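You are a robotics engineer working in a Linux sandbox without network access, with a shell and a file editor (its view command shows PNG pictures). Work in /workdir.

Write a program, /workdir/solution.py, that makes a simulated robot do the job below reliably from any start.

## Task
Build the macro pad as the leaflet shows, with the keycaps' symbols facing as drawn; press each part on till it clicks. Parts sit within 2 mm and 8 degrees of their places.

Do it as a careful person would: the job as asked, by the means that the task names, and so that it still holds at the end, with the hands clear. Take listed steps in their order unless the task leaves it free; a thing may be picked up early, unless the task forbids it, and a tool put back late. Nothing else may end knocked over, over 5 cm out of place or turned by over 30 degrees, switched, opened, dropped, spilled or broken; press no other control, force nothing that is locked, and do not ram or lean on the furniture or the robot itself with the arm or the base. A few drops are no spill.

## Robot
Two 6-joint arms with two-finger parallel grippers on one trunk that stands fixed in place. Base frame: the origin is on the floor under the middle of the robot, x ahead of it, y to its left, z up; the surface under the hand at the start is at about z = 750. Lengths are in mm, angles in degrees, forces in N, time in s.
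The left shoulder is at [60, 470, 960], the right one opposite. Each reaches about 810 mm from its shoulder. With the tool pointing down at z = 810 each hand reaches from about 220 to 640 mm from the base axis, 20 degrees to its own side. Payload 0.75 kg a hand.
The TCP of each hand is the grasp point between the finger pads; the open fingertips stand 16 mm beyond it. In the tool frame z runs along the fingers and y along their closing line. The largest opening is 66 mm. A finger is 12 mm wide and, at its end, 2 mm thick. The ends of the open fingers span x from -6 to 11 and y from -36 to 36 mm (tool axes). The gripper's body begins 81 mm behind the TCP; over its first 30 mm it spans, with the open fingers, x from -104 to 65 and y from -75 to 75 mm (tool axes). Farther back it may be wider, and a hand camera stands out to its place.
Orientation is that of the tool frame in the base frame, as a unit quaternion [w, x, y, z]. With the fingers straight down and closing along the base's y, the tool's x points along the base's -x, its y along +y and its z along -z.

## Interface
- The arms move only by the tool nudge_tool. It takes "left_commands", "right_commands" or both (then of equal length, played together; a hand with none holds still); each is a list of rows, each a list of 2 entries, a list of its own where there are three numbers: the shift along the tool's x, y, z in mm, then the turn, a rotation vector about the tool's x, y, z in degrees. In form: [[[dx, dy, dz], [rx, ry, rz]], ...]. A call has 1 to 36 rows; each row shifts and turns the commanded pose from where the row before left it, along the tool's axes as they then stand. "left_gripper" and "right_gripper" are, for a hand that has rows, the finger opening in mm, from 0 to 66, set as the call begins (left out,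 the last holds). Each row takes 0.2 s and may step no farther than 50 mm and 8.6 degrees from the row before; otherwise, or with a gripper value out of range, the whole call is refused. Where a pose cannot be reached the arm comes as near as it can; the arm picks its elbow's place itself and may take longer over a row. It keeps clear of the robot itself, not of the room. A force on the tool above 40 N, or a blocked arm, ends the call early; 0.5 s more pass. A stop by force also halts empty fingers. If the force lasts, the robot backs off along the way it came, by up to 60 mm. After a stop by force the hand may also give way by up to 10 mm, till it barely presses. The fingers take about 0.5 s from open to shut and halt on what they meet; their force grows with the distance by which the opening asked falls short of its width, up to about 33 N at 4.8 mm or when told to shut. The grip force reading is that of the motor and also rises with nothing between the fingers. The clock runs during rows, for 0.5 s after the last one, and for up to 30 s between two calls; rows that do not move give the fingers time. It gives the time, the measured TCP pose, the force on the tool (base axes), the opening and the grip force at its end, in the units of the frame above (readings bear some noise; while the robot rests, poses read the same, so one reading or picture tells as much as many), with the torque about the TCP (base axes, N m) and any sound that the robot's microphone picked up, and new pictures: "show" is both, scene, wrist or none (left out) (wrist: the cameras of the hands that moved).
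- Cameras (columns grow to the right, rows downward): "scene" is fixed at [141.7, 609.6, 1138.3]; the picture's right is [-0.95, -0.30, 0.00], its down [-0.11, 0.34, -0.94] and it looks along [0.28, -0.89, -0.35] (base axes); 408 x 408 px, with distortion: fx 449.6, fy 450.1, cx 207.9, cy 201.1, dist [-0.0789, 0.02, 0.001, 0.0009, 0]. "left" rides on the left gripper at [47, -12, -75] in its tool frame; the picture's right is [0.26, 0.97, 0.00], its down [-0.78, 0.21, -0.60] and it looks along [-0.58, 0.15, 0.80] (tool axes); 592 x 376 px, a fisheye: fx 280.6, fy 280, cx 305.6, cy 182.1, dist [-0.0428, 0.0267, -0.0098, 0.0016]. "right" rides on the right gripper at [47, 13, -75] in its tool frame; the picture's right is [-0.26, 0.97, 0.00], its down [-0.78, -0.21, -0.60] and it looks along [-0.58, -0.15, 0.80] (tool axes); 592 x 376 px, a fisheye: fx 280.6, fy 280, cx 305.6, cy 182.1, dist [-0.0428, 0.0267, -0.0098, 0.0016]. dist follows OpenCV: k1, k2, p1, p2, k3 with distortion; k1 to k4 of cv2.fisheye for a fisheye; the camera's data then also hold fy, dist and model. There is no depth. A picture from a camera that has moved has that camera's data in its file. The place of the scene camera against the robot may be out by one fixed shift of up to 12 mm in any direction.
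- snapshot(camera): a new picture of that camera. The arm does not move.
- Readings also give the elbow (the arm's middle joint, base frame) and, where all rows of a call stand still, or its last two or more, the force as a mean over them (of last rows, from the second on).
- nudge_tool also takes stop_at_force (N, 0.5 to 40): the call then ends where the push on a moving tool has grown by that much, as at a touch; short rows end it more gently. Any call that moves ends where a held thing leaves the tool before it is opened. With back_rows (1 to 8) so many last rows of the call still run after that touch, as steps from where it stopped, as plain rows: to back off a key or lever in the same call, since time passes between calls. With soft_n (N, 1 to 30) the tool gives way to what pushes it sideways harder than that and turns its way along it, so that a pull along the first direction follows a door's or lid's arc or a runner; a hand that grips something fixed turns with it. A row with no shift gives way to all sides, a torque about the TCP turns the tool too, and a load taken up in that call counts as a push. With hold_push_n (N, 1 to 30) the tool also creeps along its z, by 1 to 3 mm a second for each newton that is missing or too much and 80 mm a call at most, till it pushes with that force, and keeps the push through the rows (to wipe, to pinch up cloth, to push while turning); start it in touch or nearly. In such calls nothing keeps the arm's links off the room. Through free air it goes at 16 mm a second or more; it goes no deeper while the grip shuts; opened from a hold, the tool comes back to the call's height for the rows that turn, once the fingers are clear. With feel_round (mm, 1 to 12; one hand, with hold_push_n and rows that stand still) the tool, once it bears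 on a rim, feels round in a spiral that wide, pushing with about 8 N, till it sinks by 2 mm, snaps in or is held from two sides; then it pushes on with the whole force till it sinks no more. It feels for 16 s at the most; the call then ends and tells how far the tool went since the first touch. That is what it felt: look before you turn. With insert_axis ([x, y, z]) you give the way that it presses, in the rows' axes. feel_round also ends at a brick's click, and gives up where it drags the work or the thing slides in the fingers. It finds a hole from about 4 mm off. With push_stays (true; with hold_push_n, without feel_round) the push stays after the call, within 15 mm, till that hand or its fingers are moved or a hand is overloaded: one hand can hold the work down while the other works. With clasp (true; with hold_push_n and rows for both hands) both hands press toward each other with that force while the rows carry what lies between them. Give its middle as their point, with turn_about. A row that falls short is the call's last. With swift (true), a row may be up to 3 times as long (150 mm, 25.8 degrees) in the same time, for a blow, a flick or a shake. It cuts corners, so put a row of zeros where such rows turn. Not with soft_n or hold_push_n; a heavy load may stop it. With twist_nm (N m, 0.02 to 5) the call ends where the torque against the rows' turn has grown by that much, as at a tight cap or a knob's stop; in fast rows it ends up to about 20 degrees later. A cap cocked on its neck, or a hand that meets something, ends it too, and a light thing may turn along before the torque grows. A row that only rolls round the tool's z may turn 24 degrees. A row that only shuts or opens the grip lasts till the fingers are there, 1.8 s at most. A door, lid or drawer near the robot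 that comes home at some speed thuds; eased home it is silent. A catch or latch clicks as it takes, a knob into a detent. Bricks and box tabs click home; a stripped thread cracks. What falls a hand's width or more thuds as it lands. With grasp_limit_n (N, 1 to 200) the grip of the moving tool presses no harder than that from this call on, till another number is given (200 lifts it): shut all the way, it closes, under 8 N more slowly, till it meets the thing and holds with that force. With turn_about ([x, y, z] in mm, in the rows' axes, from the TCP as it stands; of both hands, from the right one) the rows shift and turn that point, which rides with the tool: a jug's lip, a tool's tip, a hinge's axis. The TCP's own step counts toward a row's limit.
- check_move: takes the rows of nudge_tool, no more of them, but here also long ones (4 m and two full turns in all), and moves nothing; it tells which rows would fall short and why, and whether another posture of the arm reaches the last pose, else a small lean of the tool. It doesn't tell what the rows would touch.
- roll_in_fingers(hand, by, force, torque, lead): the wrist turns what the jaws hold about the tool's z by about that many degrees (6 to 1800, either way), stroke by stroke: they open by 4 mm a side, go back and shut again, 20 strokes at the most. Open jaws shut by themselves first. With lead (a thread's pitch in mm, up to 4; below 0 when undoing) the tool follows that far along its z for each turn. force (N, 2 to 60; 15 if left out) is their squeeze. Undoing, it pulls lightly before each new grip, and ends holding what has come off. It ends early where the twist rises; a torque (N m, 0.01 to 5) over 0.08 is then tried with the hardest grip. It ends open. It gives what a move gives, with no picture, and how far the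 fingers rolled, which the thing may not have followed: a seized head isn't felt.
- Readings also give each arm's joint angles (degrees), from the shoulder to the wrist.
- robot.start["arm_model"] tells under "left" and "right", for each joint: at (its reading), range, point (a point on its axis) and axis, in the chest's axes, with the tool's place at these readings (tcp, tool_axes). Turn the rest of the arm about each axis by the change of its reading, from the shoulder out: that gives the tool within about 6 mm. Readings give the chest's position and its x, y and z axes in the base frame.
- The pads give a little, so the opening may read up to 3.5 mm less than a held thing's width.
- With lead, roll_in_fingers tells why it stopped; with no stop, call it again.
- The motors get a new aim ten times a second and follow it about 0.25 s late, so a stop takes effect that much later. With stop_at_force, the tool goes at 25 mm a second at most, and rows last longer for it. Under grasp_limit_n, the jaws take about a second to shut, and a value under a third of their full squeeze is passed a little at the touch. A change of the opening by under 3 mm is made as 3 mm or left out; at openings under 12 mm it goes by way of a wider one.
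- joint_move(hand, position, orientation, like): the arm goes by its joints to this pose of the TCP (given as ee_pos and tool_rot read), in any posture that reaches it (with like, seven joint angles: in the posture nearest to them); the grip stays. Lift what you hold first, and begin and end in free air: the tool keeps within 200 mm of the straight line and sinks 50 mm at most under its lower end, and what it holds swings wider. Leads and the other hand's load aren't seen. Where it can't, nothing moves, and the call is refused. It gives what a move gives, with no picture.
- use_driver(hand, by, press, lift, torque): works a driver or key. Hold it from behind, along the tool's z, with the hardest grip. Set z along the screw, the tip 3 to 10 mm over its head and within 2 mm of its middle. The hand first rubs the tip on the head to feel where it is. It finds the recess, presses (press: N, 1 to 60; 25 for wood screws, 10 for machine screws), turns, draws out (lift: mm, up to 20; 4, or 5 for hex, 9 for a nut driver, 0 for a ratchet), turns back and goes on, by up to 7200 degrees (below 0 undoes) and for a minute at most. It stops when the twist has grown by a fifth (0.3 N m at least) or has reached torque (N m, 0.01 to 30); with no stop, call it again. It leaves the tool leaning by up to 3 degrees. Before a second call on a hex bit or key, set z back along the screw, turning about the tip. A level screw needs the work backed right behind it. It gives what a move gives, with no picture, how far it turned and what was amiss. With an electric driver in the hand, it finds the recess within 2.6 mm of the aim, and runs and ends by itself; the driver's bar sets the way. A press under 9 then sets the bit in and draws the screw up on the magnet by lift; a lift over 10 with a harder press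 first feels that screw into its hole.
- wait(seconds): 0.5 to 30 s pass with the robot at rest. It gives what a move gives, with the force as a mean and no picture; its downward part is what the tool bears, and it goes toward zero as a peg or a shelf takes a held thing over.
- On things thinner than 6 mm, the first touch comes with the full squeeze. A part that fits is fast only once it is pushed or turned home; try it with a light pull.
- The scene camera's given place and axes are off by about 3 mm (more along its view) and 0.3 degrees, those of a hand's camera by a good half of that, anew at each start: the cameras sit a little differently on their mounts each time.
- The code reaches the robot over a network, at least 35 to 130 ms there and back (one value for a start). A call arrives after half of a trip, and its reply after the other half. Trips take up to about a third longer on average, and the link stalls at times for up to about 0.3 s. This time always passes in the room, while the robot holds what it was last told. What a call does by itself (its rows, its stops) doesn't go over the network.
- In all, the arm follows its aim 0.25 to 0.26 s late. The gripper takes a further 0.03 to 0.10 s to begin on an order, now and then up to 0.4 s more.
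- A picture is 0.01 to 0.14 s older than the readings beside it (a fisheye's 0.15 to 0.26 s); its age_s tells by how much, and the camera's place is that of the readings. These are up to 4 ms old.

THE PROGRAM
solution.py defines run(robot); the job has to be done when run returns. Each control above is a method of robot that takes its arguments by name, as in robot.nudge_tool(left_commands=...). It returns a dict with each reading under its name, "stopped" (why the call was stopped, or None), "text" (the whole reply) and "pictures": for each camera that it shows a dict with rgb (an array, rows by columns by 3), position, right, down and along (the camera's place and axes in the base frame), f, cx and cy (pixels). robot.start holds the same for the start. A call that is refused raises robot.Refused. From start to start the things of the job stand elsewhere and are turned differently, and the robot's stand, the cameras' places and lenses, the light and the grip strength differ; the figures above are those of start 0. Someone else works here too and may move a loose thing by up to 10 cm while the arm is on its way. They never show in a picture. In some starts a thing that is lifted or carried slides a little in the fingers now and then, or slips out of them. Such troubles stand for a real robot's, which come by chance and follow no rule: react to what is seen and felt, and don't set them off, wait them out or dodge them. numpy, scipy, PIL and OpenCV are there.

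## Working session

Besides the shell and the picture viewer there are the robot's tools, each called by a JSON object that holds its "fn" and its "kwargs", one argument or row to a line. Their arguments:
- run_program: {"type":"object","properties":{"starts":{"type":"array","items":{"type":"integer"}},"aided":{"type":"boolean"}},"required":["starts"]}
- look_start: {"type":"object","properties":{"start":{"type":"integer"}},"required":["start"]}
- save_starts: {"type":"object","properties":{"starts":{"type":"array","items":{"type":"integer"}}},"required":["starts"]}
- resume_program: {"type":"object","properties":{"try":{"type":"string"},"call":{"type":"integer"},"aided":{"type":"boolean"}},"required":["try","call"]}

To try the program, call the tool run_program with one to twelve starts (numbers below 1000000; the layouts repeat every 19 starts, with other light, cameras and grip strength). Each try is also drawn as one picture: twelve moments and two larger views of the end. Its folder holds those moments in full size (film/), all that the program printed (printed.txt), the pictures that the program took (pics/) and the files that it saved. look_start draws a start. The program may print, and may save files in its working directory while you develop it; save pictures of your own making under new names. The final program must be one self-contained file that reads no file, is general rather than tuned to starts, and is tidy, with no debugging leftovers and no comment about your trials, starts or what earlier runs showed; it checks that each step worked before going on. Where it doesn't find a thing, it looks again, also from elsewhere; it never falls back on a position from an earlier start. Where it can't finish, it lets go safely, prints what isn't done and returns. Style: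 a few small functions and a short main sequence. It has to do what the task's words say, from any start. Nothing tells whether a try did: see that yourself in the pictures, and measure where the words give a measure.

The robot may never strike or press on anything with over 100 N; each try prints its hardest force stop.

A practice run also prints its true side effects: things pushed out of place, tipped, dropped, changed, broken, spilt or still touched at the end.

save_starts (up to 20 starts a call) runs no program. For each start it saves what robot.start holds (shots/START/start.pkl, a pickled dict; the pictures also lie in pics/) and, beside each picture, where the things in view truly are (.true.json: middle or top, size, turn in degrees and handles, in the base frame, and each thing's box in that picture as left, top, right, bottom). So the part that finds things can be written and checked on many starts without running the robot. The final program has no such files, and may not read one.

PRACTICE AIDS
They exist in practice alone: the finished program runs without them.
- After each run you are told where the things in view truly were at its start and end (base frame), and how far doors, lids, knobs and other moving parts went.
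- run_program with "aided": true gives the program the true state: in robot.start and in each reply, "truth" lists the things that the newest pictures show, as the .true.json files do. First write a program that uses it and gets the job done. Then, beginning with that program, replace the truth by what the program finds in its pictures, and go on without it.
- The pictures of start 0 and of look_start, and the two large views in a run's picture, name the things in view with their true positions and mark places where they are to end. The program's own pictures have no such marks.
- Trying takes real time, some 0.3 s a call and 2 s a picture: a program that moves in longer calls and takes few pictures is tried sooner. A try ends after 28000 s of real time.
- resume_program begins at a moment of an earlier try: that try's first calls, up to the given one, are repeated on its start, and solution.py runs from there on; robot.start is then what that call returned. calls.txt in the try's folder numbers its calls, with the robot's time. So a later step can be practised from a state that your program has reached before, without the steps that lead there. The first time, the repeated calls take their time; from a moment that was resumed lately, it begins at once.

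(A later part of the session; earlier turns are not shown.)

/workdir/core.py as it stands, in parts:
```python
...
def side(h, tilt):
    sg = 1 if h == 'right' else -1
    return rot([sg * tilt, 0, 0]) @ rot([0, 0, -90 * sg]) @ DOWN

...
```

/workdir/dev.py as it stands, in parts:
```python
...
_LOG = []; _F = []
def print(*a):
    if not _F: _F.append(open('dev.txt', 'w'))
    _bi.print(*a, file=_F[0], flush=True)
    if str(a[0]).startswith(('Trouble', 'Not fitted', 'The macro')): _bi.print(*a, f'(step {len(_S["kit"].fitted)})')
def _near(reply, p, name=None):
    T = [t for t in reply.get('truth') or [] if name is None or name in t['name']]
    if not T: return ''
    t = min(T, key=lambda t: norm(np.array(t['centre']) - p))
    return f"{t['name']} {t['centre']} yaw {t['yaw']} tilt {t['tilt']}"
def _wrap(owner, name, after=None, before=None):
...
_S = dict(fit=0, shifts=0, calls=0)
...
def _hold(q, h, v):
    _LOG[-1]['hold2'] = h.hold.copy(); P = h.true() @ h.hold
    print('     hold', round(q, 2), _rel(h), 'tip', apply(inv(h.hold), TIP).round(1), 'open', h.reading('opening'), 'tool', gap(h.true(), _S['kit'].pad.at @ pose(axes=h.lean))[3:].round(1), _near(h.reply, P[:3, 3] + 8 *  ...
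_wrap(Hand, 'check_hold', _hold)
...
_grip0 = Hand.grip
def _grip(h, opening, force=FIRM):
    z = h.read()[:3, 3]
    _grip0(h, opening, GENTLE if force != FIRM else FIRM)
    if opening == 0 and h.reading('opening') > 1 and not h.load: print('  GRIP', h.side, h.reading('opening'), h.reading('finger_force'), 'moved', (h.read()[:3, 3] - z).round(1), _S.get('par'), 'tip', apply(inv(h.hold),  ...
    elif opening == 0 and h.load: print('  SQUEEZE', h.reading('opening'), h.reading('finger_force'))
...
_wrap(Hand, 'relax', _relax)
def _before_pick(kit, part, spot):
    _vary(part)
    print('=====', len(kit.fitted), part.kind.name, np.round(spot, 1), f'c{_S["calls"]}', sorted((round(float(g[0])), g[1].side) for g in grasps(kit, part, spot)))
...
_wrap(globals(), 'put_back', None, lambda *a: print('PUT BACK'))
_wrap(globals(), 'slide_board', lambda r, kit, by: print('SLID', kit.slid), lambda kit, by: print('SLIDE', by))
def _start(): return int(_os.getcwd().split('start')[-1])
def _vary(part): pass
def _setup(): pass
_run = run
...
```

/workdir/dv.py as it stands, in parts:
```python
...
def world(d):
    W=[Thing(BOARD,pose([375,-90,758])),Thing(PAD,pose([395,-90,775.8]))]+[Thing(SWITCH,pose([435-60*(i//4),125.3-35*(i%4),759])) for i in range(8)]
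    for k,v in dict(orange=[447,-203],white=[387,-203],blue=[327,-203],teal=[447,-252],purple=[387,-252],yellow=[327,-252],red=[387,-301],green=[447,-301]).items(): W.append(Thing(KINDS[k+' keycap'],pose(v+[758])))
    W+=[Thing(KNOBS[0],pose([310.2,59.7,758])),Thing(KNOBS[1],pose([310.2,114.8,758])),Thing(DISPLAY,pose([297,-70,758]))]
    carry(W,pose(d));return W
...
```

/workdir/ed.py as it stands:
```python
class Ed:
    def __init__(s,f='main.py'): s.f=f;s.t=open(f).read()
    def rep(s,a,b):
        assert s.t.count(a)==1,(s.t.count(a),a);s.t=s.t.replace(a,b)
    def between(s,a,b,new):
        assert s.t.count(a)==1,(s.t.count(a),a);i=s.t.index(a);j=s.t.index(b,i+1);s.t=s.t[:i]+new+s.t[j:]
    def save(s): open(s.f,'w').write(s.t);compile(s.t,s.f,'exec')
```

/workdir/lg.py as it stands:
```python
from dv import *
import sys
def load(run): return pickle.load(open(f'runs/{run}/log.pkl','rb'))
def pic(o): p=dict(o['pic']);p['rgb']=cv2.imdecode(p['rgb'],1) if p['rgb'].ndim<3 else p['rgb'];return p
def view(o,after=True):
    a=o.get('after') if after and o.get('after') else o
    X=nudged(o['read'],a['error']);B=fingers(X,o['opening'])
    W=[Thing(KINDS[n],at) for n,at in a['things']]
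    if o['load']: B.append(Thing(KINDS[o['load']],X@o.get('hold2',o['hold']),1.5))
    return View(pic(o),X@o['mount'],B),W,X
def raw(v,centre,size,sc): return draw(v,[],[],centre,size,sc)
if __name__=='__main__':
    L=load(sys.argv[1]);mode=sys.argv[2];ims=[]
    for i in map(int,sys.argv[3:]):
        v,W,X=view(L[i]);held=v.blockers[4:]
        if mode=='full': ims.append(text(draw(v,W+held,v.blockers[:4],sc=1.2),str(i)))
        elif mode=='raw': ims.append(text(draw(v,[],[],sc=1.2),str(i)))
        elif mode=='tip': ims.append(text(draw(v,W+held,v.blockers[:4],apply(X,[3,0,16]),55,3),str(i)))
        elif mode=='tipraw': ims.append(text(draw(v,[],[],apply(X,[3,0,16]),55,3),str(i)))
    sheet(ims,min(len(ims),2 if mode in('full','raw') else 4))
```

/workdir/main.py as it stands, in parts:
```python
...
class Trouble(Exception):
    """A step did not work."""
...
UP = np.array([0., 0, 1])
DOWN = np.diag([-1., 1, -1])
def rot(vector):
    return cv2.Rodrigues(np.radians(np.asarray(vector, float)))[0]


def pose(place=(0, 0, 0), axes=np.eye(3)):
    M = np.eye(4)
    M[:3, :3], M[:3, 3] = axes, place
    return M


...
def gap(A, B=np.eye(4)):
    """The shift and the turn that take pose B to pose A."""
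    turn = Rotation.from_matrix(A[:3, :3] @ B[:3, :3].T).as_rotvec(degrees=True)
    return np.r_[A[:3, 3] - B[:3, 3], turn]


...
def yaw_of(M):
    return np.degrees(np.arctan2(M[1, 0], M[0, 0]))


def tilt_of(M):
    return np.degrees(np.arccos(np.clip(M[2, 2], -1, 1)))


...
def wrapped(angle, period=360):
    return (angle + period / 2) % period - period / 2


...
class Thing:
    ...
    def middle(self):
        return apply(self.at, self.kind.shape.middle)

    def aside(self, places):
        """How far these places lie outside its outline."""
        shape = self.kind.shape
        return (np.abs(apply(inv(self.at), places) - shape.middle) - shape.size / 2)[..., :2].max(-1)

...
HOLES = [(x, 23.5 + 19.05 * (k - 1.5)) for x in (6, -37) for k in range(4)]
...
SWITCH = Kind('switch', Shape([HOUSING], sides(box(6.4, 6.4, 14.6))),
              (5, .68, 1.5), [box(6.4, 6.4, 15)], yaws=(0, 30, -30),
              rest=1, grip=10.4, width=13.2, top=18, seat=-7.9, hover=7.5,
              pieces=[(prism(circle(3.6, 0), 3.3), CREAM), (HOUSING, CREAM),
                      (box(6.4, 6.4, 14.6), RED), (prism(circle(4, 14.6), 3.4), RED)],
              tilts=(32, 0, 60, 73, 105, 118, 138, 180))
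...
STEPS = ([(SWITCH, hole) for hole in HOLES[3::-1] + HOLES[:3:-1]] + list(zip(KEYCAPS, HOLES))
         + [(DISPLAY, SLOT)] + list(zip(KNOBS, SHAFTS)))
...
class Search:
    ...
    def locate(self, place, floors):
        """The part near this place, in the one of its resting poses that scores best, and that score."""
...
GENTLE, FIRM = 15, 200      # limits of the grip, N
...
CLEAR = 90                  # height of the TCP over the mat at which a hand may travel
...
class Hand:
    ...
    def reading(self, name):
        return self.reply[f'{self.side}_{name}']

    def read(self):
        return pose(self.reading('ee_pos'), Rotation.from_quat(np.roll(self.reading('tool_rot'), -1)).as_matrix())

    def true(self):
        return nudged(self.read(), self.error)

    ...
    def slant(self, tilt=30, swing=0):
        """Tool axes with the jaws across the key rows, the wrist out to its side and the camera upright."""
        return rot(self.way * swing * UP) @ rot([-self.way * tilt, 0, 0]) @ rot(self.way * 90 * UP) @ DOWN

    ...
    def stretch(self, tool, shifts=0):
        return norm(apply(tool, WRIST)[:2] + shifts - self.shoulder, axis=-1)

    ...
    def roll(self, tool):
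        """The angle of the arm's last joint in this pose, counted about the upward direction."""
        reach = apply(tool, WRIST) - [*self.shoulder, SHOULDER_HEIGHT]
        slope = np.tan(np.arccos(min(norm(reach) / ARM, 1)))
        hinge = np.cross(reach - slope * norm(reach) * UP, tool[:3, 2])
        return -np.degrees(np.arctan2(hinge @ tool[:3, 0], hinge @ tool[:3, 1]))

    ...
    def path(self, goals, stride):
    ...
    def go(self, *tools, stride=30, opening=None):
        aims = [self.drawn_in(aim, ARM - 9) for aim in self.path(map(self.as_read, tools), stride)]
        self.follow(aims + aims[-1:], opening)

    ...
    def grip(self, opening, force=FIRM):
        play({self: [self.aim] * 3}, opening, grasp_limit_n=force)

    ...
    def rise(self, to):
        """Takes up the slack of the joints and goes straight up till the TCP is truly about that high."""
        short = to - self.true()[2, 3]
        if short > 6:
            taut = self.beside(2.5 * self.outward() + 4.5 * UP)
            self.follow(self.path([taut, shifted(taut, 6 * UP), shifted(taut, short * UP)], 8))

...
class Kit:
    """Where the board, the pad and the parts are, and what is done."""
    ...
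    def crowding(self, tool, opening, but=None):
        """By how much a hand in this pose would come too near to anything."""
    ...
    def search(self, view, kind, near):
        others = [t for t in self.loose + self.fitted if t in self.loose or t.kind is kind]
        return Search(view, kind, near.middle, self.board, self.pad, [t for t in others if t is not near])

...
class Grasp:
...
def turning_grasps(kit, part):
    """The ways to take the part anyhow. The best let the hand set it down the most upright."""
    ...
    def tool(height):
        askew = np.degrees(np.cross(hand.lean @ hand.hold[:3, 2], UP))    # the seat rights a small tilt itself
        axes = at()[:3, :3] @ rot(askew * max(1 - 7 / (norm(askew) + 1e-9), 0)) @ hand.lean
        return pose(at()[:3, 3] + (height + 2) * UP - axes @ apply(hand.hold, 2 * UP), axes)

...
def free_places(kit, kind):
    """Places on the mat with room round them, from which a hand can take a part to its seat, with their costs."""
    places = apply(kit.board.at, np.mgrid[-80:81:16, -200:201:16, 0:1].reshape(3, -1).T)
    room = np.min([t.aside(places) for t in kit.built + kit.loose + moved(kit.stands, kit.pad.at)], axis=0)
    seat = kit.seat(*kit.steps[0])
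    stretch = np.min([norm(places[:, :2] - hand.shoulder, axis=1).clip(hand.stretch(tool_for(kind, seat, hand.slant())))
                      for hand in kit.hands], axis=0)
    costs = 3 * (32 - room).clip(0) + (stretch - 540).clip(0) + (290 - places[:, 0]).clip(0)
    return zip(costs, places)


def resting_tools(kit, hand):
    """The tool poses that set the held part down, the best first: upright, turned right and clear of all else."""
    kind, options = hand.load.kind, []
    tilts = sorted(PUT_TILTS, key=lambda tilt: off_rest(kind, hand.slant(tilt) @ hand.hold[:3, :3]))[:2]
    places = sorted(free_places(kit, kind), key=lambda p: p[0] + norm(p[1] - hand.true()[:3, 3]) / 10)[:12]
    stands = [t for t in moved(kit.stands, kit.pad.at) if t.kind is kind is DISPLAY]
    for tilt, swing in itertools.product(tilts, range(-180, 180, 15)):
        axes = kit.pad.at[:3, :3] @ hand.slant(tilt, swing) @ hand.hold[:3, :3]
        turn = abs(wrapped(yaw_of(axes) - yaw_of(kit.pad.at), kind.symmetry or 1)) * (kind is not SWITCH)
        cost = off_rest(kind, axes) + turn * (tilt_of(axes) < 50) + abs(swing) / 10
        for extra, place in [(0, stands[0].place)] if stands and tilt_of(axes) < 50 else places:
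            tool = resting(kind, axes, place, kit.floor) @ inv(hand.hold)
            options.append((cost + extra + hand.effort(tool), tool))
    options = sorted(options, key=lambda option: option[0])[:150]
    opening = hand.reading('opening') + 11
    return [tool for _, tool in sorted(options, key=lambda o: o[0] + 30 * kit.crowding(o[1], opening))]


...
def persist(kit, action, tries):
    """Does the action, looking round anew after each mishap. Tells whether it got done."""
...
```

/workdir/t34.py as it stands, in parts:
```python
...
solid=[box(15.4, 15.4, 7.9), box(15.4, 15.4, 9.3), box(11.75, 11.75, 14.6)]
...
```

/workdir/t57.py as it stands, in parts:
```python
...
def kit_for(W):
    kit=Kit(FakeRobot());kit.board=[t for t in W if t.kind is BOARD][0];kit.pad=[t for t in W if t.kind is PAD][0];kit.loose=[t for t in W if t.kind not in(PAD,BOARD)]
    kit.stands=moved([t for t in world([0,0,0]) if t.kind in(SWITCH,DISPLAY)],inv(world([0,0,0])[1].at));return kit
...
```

```bash
cd /workdir && cat > t59.py <<'EOF'
from t57 import *
D=pickle.load(open('drops.pkl','rb'))
for o in D:
    if o['tag'].split()[0]!='over' or o['id'] not in sys.argv[1:]: continue
    v,W,X=view(o);kind=KINDS[o['tag'].split(' ',1)[1]];t=o['t'];kit=kit_for(W)
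    kit.steps=[s for s in STEPS if s[0] is kind][:1];spot=kit.steps[0][1]
    place=o['c']
    tops = [(kit.floor - 8, -99)] + [(t.place[2] + t.kind.top, t.aside(place)) for t in [kit.board] + kit.built]
    lowest = max(z for z, aside in tops if aside < -8)
    floors = {round(z, 1) for z, aside in tops if aside < 8 and z >= lowest}
    s,part=kit.search(v,kind,Thing(kind,pose(place))).locate(place,floors);kit.loose.append(part)
    print(o['id'],part.middle-kit.pad.place,tilt_of(part.at),part.at[:3,:3][2], 'near',sorted((round(float(x.aside(part.middle)),1),x.kind.name) for x in kit.things if x is not part)[:3])
    for g in sorted(turning_grasps(kit,part),key=lambda g:g.cost):
        sk=np.degrees(np.arccos(np.abs(g.tool[:3,1]@part.at[:3,:3])[:2].max()))
        if sk<8 and g.opening<np.ptp(kind.shape.solid@part.at[:3,:3].T@g.tool[:3,1])+6: print(f"   {g.hand.side[0]} tilt{np.degrees(np.arcsin(g.tool[2,0])):.0f} s{g.hand.stretch(g.tool):.0f} r{g.hand.roll(g.tool):.0f} c{kit.crowding(g.tool,g.opening,part):.1f} cost{g.cost:.0f}",end='')
    print()
EOF
python t59.py 0:46 7:36 7:43 25:40 7:28 18:40 6:41 26:47
```

```text
0:46 [-53.48  89.38 -10.34] 107.49743188295692 [-0.95 -0.   -0.3 ] near [(-81.8, 'board'), (14.3, 'pad'), (26.4, 'switch')]
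   l tilt-42 s478 r107 c2.6 cost211   r tilt-42 s503 r-110 c2.6 cost216   l tilt-25 s501 r81 c3.6 cost220   l tilt0 s550 r53 c4.6 cost222   r tilt-25 s515 r-91 c3.6 cost225   r tilt0 s547 r-65 c4.6 cost225   r tilt0 s544 r115 c4.5 cost231   r tilt30 s509 r82 c3.6 cost232   l tilt30 s490 r-90 c3.6 cost233   l tilt0 s546 r-126 c4.5 cost234   r tilt-25 s588 r125 c6.1 cost352
18:40 [ -3.33  85.51 -10.29] 91.51262458680327 [-1.    0.03 -0.03] near [(-99.1, 'board'), (10.5, 'pad'), (16.8, 'switch')]
   l tilt-42 s374 r-124 c1.0 cost83   l tilt-25 s425 r-31 c1.6 cost92   l tilt30 s403 r132 c1.3 cost92   l tilt0 s512 r-13 c4.5 cost204   l tilt0 s506 r167 c4.3 cost270   r tilt0 s584 r-131 c4.5 cost294   r tilt-25 s533 r72 c6.8 cost305   r tilt30 s521 r-100 c7.1 cost327   r tilt-42 s506 r98 c7.9 cost360
25:40 [-65.    25.22 -10.05] 80.76737558629388 [-0.99  0.03  0.16] near [(-70.2, 'board'), (8.3, 'pad'), (24.5, 'display')]
   r tilt-42 s328 r-131 c4.3 cost178   r tilt30 s353 r91 c4.6 cost182   r tilt-25 s372 r-67 c4.8 cost187   r tilt0 s451 r-26 c6.1 cost235   r tilt0 s445 r154 c6.3 cost251   r tilt-25 s528 r161 c7.9 cost368   r tilt30 s549 r-19 c9.6 cost386   r tilt-42 s578 r160 c10.7 cost510
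26:47 [109.67 131.91 -18.3 ] 107.74617407809738 [-0.95  0.   -0.3 ] near [(14.7, 'board'), (58.0, 'pad'), (60.5, 'switch')]
   l tilt-42 s453 r103 c12.2 cost422   l tilt30 s473 r-102 c13.2 cost455   l tilt-25 s488 r66 c13.1 cost457   l tilt0 s550 r-141 c25.1 cost846   l tilt0 s555 r39 c71.3 cost2229
6:41 [23.63 85.17 -8.95] 4.599233191849753 [-0.01  0.08  1.  ] near [(-71.9, 'board'), (10.4, 'pad'), (17.1, 'switch')]
   l tilt-42 s544 r-87 c0.0 cost65   l tilt30 s562 r111 c0.0 cost66   l tilt-25 s576 r-62 c0.0 cost90   r tilt0 s554 r29 c1.4 cost93   r tilt0 s548 r-150 c1.9 cost119   r tilt-25 s477 r54 c4.0 cost170   r tilt30 s459 r-113 c5.8 cost229   r tilt-42 s434 r101 c6.6 cost255   r tilt30 s506 r86 c6.4 cost259   l tilt30 s561 r-112 c6.4 cost266   r tilt0 s552 r-60 c6.9 cost269   r tilt-25 s513 r-86 c6.8 cost271   r tilt-42 s496 r-108 c7.0 cost278   l tilt-42 s542 r86 c7.0 cost281   r tilt0 s549 r119 c7.4 cost290   l tilt-25 s575 r61 c6.8 cost298
7:28 [ 43.66 164.27  -9.16] 30.14478725170914 [-0.5   0.05  0.86] near [(-52.2, 'board'), (7.2, 'switch'), (12.0, 'switch')]
   l tilt30 s391 r-95 c4.3 cost180   l tilt-42 s368 r120 c4.6 cost190   l tilt0 s483 r31 c6.1 cost232   l tilt-25 s408 r68 c6.3 cost240   l tilt-25 s556 r-155 c5.6 cost243   l tilt0 s477 r-148 c6.7 cost261   l tilt30 s576 r25 c66.1 cost2079
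7:36 [-80.43 168.76 -10.01] 111.01003484572433 [-0.93 -0.02 -0.36] near [(-53.6, 'board'), (8.0, 'small knob'), (22.3, 'large knob')]
   l tilt30 s490 r14 c7.9 cost294   l tilt0 s390 r21 c8.2 cost319   l tilt-25 s307 r80 c7.9 cost337   l tilt30 s287 r-68 c8.1 cost345   l tilt-42 s261 r148 c7.9 cost358   l tilt-42 s519 r-167 c8.0 cost365   l tilt0 s383 r-158 c9.1 cost377   l tilt-25 s469 r-166 c9.2 cost408
7:43 [ 16.86  87.45 -10.03] 117.70890654387004 [-0.89 -0.02 -0.46] near [(-78.3, 'board'), (12.6, 'pad'), (28.0, 'switch')]
   l tilt0 s514 r49 c5.5 cost264   l tilt30 s449 r-87 c6.9 cost272   l tilt0 s510 r-130 c6.1 cost283   l tilt-42 s435 r113 c7.7 cost293   l tilt-25 s461 r82 c7.7 cost305   l tilt-25 s572 r-140 c6.4 cost341
```

```bash
cd /workdir && cat > e1.py <<'EOF'
from ed import Ed
e=Ed()
e.rep("""        turn = abs(wrapped(yaw_of(axes) - yaw_of(kit.pad.at), kind.symmetry or 1)) * (kind is not SWITCH)
""","""        turn = abs(wrapped(yaw_of(axes) - yaw_of(kit.pad.at), kind.symmetry or 1))
        if kind is SWITCH:  # it comes to lie aslant, and is best taken if it leans away from the hand
            turn = abs(np.degrees(np.arctan2(axes[0, 2], -hand.way * axes[1, 2]))) / 4
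""")
e.rep("np.mgrid[-80:81:16, -200:201:16, 0:1]","np.mgrid[-70:71:14, -200:201:16, 0:1]")
e.save()
e=Ed('dev.py')
e.rep("'tool', gap(h.true(), _S['kit'].pad.at @ pose(axes=h.lean))[3:].round(1), ","'tool', gap(h.true(), _S['kit'].pad.at @ pose(axes=h.lean))[3:].round(1) if h.lean is not None else '', ")
e.rep("_grip0(h, opening, GENTLE if force != FIRM else FIRM)","_grip0(h, opening, force)")
e.rep(" _S.get('par'), 'tip'"," 'tip'")
e.between("def _before_pick","_wrap(globals(), 'slide_board'","""def _d(h, T): return f"{h.side} tilt {np.degrees(np.arcsin(T[2, 0])):.0f} stretch {h.stretch(T):.0f} roll {h.roll(T):.0f} at {T[:3, 3].round()}"
def _p(t): return f"{t.kind.name} {t.middle.round(1)} tilt {tilt_of(t.at):.0f} yaw {yaw_of(t.at):.0f}"
def _before_pick(kit, g):
    print('=====', len(kit.fitted), _p(g.part), f'c{_S["calls"]}', 'FIT' if g.lean is not None else 'TURN', _d(g.hand, g.tool), 'open', round(g.opening), 'cost', round(g.cost), 'crowd', round(kit.crowding(g.tool, g.opening, g.part), 1))
_wrap(globals(), 'pick', None, _before_pick)
_wrap(globals(), 'set_down', None, lambda kit, h: print('SET DOWN', f'c{_S["calls"]}'))
_wrap(globals(), 'resting_tools', lambda r, kit, h: print('   put', _d(h, r[0]), _p(Thing(h.load.kind, r[0] @ h.hold))))
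_wrap(globals(), 'recover', None, lambda kit, n: print('RECOVER', n, f'c{_S["calls"]}'))
_wrap(Hand, 'reaches', lambda r, h, T, f: r or print('   unreachable', _d(h, T[0])))
def _inspect(r, k, kind, place):
    h = [h for h in k.hands if h.side == _LOG[-1]['h']][0]
    _LOG[-1]['after'] = dict(error=h.error.copy(), things=[(t.kind.name, t.at.copy()) for t in k.things + [r[1]]]); _LOG[-1]['place'] = place
    print(f'  INSPECT#{len(_LOG)-1} c{_S["calls"]} t={h.reply["clock"]:.0f}', _S['fits'], np.round(place), 'score', round(r[0], 2), _p(r[1]), '|', _near(h.reply, r[1].middle))
_wrap(Kit, 'inspect', _inspect)
def _orient(v, k, h):
    _LOG[-1]['after'] = dict(error=h.error.copy(), things=[(t.kind.name, t.at.copy()) for t in k.things])
    print(f'  orient#{len(_LOG)-1} c{_S["calls"]}', _S['fits'], 'err', h.error.round(1), 'roll', round(h.roll(h.read())), h.reading('joint angles')[-1])
_wrap(Kit, 'orient', _orient)
_wrap(Kit, 'hunt', None, lambda k, kind, views: print('HUNT', kind.name))
""")
e.rep("def _vary(part): pass\n","")
e.save()
EOF
python e1.py && cat > drop.py <<'EOF'
# ---- recovery practice: parts are let fall on purpose
_LIMIT = 650
def _setup():
    rd = _S['rd'] = _rd.Random(_start()); k = _start() // 1000 % 10; S = list(STEPS); h = rd.randrange(8)
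    sw = lambda i: [s for s in S if s[0] is SWITCH and s[1] == HOLES[i]][0]
    first = {1: [sw(h), sw((h + 3) % 8)], 2: [sw(h), S[8 + h]], 3: [S[17]], 4: [S[18]], 5: [S[16]]}[k]
    STEPS[:] = first + [s for s in S if not any(s is f for f in first)]
    _S['n'] = len(first); _S['drops'] = {1: [0, 1], 2: [1]}.get(k, [0])
    print('PLAN', [(s[0].name, s[1]) for s in first])
_over0 = bring_over
def bring_over(kit, hand, at, hover, group):
    if len(kit.fitted) in _S['drops']:
        _S['drops'].remove(len(kit.fitted)); rd = _S['rd']
        T = hand.true(); place = T[:3, 3] + rd.uniform(0, .7) * (at()[:3, 3] - T[:3, 3]); place[2] = kit.floor + rd.uniform(50, CLEAR)
        hand.rise(kit.floor + 45); hand.go(pose(place, hand.true()[:3, :3])); print('DROP', place.round()); hand.grip(45)
        raise Trouble('dropped on purpose')
    _over0(kit, hand, at, hover, group)
class _Stop(BaseException): pass
_play1 = play
def play(plans, opening=None, **k):
    if max(h.reply['clock'] for h in _S['kit'].hands) > _LIMIT: raise _Stop
    return _play1(plans, opening, **k)
def _run(robot):
    kit = Kit(robot)
    try:
        persist(kit, Kit.survey, 2)
        while len(kit.fitted) < _S['n'] and persist(kit, do_step, 9): pass
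    except _Stop: pass
    print('Not fitted:', _S['n'] - len(kit.fitted))
EOF
cat main.py dev.py drop.py > solution.py && python -c "
import solution" && python - <<'EOF'
# choose start numbers whose thousands digit picks the scenario and whose layout varies
want=[(1,0),(1,8),(1,5),(1,6),(2,0),(2,5),(2,7),(2,18),(3,0),(4,8),(5,0),(5,5)]
out=[]
for k,l in want:
    s=k*1000
    while s%19!=l or s in out: s+=1
    out.append(s)
print(out)
EOF
cd /workdir; python t58.py 2>&1 | grep switch | cut -c1-200 | head -14
```

```text
[1007, 1015, 1012, 1013, 2014, 2000, 2002, 2013, 3002, 4017, 5016, 5002]
0:30 switch t32 z-3: [33] FIT l tilt-3 s508 r114 c0.0
0:37 switch t32 z0: [33] FIT l tilt-3 s569 r-129 c0.0
0:46 switch t105 z0: [107,174] turn l tilt0 s551 r8 c0.0 sk45 put-40 [-79. 104.] c0.0 >78 [73,-62] turn l tilt0 s519 r51 c0.0 sk26 put-40 [-70. 109.] c0.0 >34 [32,-132] turn r tilt-25 s454 r-15 c0.0 s
11:31 switch t60 z-4: [62,105] turn l tilt0 s508 r-35 c0.0 sk2 put30 [-71. 108.] c0.0 >32 [32] FIT l tilt-2 s524 r155 c0.0
11:41 switch t32 z0: [32] FIT l tilt-2 s473 r149 c0.0
11:49 switch t60 z0: [60] FIT l tilt-30 s511 r94 c0.0
16:39 switch t105 z1: [108,128] turn l tilt30 s525 r-16 c0.0 sk3 put-40 [-72. 109.] c0.0 >38 [32] FIT l tilt-2 s400 r155 c0.0
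16:46 switch t32 z1: [32,101] turn l tilt0 s464 r-36 c0.0 sk1 put0 [-71. 108.] c0.0 >32 [32] FIT l tilt-2 s396 r145 c0.0
18:40 switch t105 z1: [92,-114] turn l tilt-25 s434 r-58 c0.0 sk15 put36 [-43. 109.] c0.0 >34 [32] FIT l tilt0 s483 r148 c0.0
18:49 switch t73 z-0: [93,-10] turn l tilt30 s378 r-77 c0.0 sk0 put-30 [-41. 109.] c0.0 >33 [32] FIT l tilt-2 s472 r151 c0.0
18:56 switch t105 z1: [107,-4] turn l tilt30 s393 r-73 c0.0 sk0 put-40 [-41. 110.] c0.0 >37 [32] FIT l tilt-2 s472 r152 c0.0
19:29 switch t32 z0: [31] FIT l tilt-1 s540 r110 c0.0
19:37 switch t32 z0: [33] FIT l tilt-3 s563 r-134 c0.0
19:46 switch t73 z-1: [72,-40] turn r tilt0 s523 r-84 c0.0 sk1 put-40 [ -71. -124.] c0.0 >32 [32] FIT r tilt-2 s362 r-156 c0.0
```

```bash
cd /workdir && cat > e1.py <<'EOF'
from ed import Ed
e=Ed()
e.rep("""        if kind is SWITCH:  # it comes to lie aslant, and is best taken if it leans away from the hand
            turn = abs(np.degrees(np.arctan2(axes[0, 2], -hand.way * axes[1, 2]))) / 4
""","""        if kind is SWITCH:  # it comes to lie aslant, and is best taken if it leans away from the robot
            turn = abs(wrapped(yaw_of(axes[:, 2:]) + 15 * hand.way)) / 4
""")
e.save()
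EOF
python e1.py; python t58.py 2>&1 | grep switch | cut -c1-200 | head -14; python - <<'EOF'
import sys; sys.path.insert(0,'/workdir')
from t57 import *
kit=kit_for(world([0,0,0]))
for h in kit.hands:
    print(h.side,[round(h.roll(pose([380,100*h.way,790],h.slant(t)))) for t in (0,30)],[round(h.roll(pose([380,100*h.way,790],rot(y*UP)@DOWN))) for y in (0,90,180,270)])
EOF
```

```text
0:30 switch t32 z-3: [33] FIT l tilt-3 s508 r114 c0.0
0:37 switch t32 z0: [33] FIT l tilt-3 s569 r-129 c0.0
0:46 switch t105 z0: [107,174] turn l tilt0 s551 r8 c0.0 sk45 put-40 [-79. 104.] c0.0 >78 [73,-62] turn l tilt0 s519 r51 c0.0 sk26 put-40 [-75. 105.] c0.0 >34 [32,-57] turn l tilt0 s520 r14 c0.0 sk19 
11:31 switch t60 z-4: [62,105] turn l tilt0 s508 r-35 c0.0 sk2 put30 [-76. 104.] c0.0 >32 [32] FIT l tilt-2 s528 r-133 c0.0
11:41 switch t32 z0: [32] FIT l tilt-2 s473 r149 c0.0
11:49 switch t60 z0: [60] FIT l tilt-30 s511 r94 c0.0
16:39 switch t105 z1: [108,128] turn l tilt30 s525 r-16 c0.0 sk3 put-40 [-76. 105.] c0.0 >38 [32] FIT l tilt-2 s397 r-148 c0.0
16:46 switch t32 z1: [32,101] turn l tilt0 s464 r-36 c0.0 sk1 put0 [-75. 105.] c0.0 >32 [32] FIT l tilt-2 s399 r-144 c0.0
18:40 switch t105 z1: [92,-114] turn l tilt-25 s434 r-58 c0.0 sk15 put36 [-45. 106.] c0.0 >34 [32] FIT l tilt0 s449 r-172 c0.0
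18:49 switch t73 z-0: [93,-10] turn l tilt30 s378 r-77 c0.0 sk0 put-30 [-45. 106.] c0.0 >33 [32] FIT l tilt-2 s470 r-137 c0.0
18:56 switch t105 z1: [107,-4] turn l tilt30 s393 r-73 c0.0 sk0 put-40 [-46. 106.] c0.0 >37 [32] FIT l tilt-2 s471 r-136 c0.0
19:29 switch t32 z0: [31] FIT l tilt-1 s540 r110 c0.0
19:37 switch t32 z0: [33] FIT l tilt-3 s563 r-134 c0.0
19:46 switch t73 z-1: [72,-40] turn r tilt0 s523 r-84 c0.0 sk1 put-40 [ -75. -121.] c0.0 >32 [32] FIT r tilt-2 s364 r149 c0.0
right [-139, -93] [-49, 41, 131, -139]
left [139, 93] [49, 139, -131, -41]
```

```bash
cd /workdir && cat > e1.py <<'EOF'
from ed import Ed
e=Ed()
e.rep("""leans away from the robot
            turn = abs(wrapped(yaw_of(axes[:, 2:]) + 15 * hand.way)) / 4
""","""leans toward the robot
            turn = abs(wrapped(yaw_of(-axes[:, 2:]) - 20 * hand.way)) / 4
""")
e.save()
EOF
python e1.py; python t58.py 2>&1 | grep switch | cut -c1-200 | head -14; cat main.py dev.py drop.py > solution.py
```

```text
0:30 switch t32 z-3: [33] FIT l tilt-3 s508 r114 c0.0
0:37 switch t32 z0: [33] FIT l tilt-3 s569 r-129 c0.0
0:46 switch t105 z0: [107,174] turn l tilt0 s551 r8 c0.0 sk45 put-40 [-79. 104.] c0.0 >78 [73,-62] turn l tilt0 s519 r51 c0.0 sk26 put-40 [-66. 107.] c0.0 >34 [32,168] turn l tilt0 s519 r58 c0.0 sk19 
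11:31 switch t60 z-4: [62,105] turn l tilt0 s508 r-35 c0.0 sk2 put30 [-70. 108.] c0.0 >32 [32] FIT l tilt-2 s521 r141 c0.0
11:41 switch t32 z0: [32] FIT l tilt-2 s473 r149 c0.0
11:49 switch t60 z0: [60] FIT l tilt-30 s511 r94 c0.0
16:39 switch t105 z1: [108,128] turn l tilt30 s525 r-16 c0.0 sk3 put-40 [-66. 106.] c0.0 >38 [32] FIT l tilt-2 s390 r84 c0.0
16:46 switch t32 z1: [32,101] turn l tilt0 s464 r-36 c0.0 sk1 put0 [-67. 106.] c0.0 >32 [32] FIT l tilt-2 s386 r86 c0.0
18:40 switch t105 z1: [92,-114] turn l tilt-25 s434 r-58 c0.0 sk15 put36 [-43. 109.] c0.0 >34 [32] FIT l tilt0 s483 r148 c0.0
18:49 switch t73 z-0: [93,-10] turn l tilt30 s378 r-77 c0.0 sk0 put-30 [-36. 107.] c0.0 >33 [32] FIT l tilt-2 s464 r93 c0.0
18:56 switch t105 z1: [107,-4] turn l tilt30 s393 r-73 c0.0 sk0 put-40 [-36. 107.] c0.0 >37 [32] FIT l tilt-2 s463 r94 c0.0
19:29 switch t32 z0: [31] FIT l tilt-1 s540 r110 c0.0
19:37 switch t32 z0: [33] FIT l tilt-3 s563 r-134 c0.0
19:46 switch t73 z-1: [72,-40] turn r tilt0 s523 r-84 c0.0 sk1 put-40 [ -66. -122.] c0.0 >32 [32] FIT r tilt-2 s350 r-82 c0.0
```

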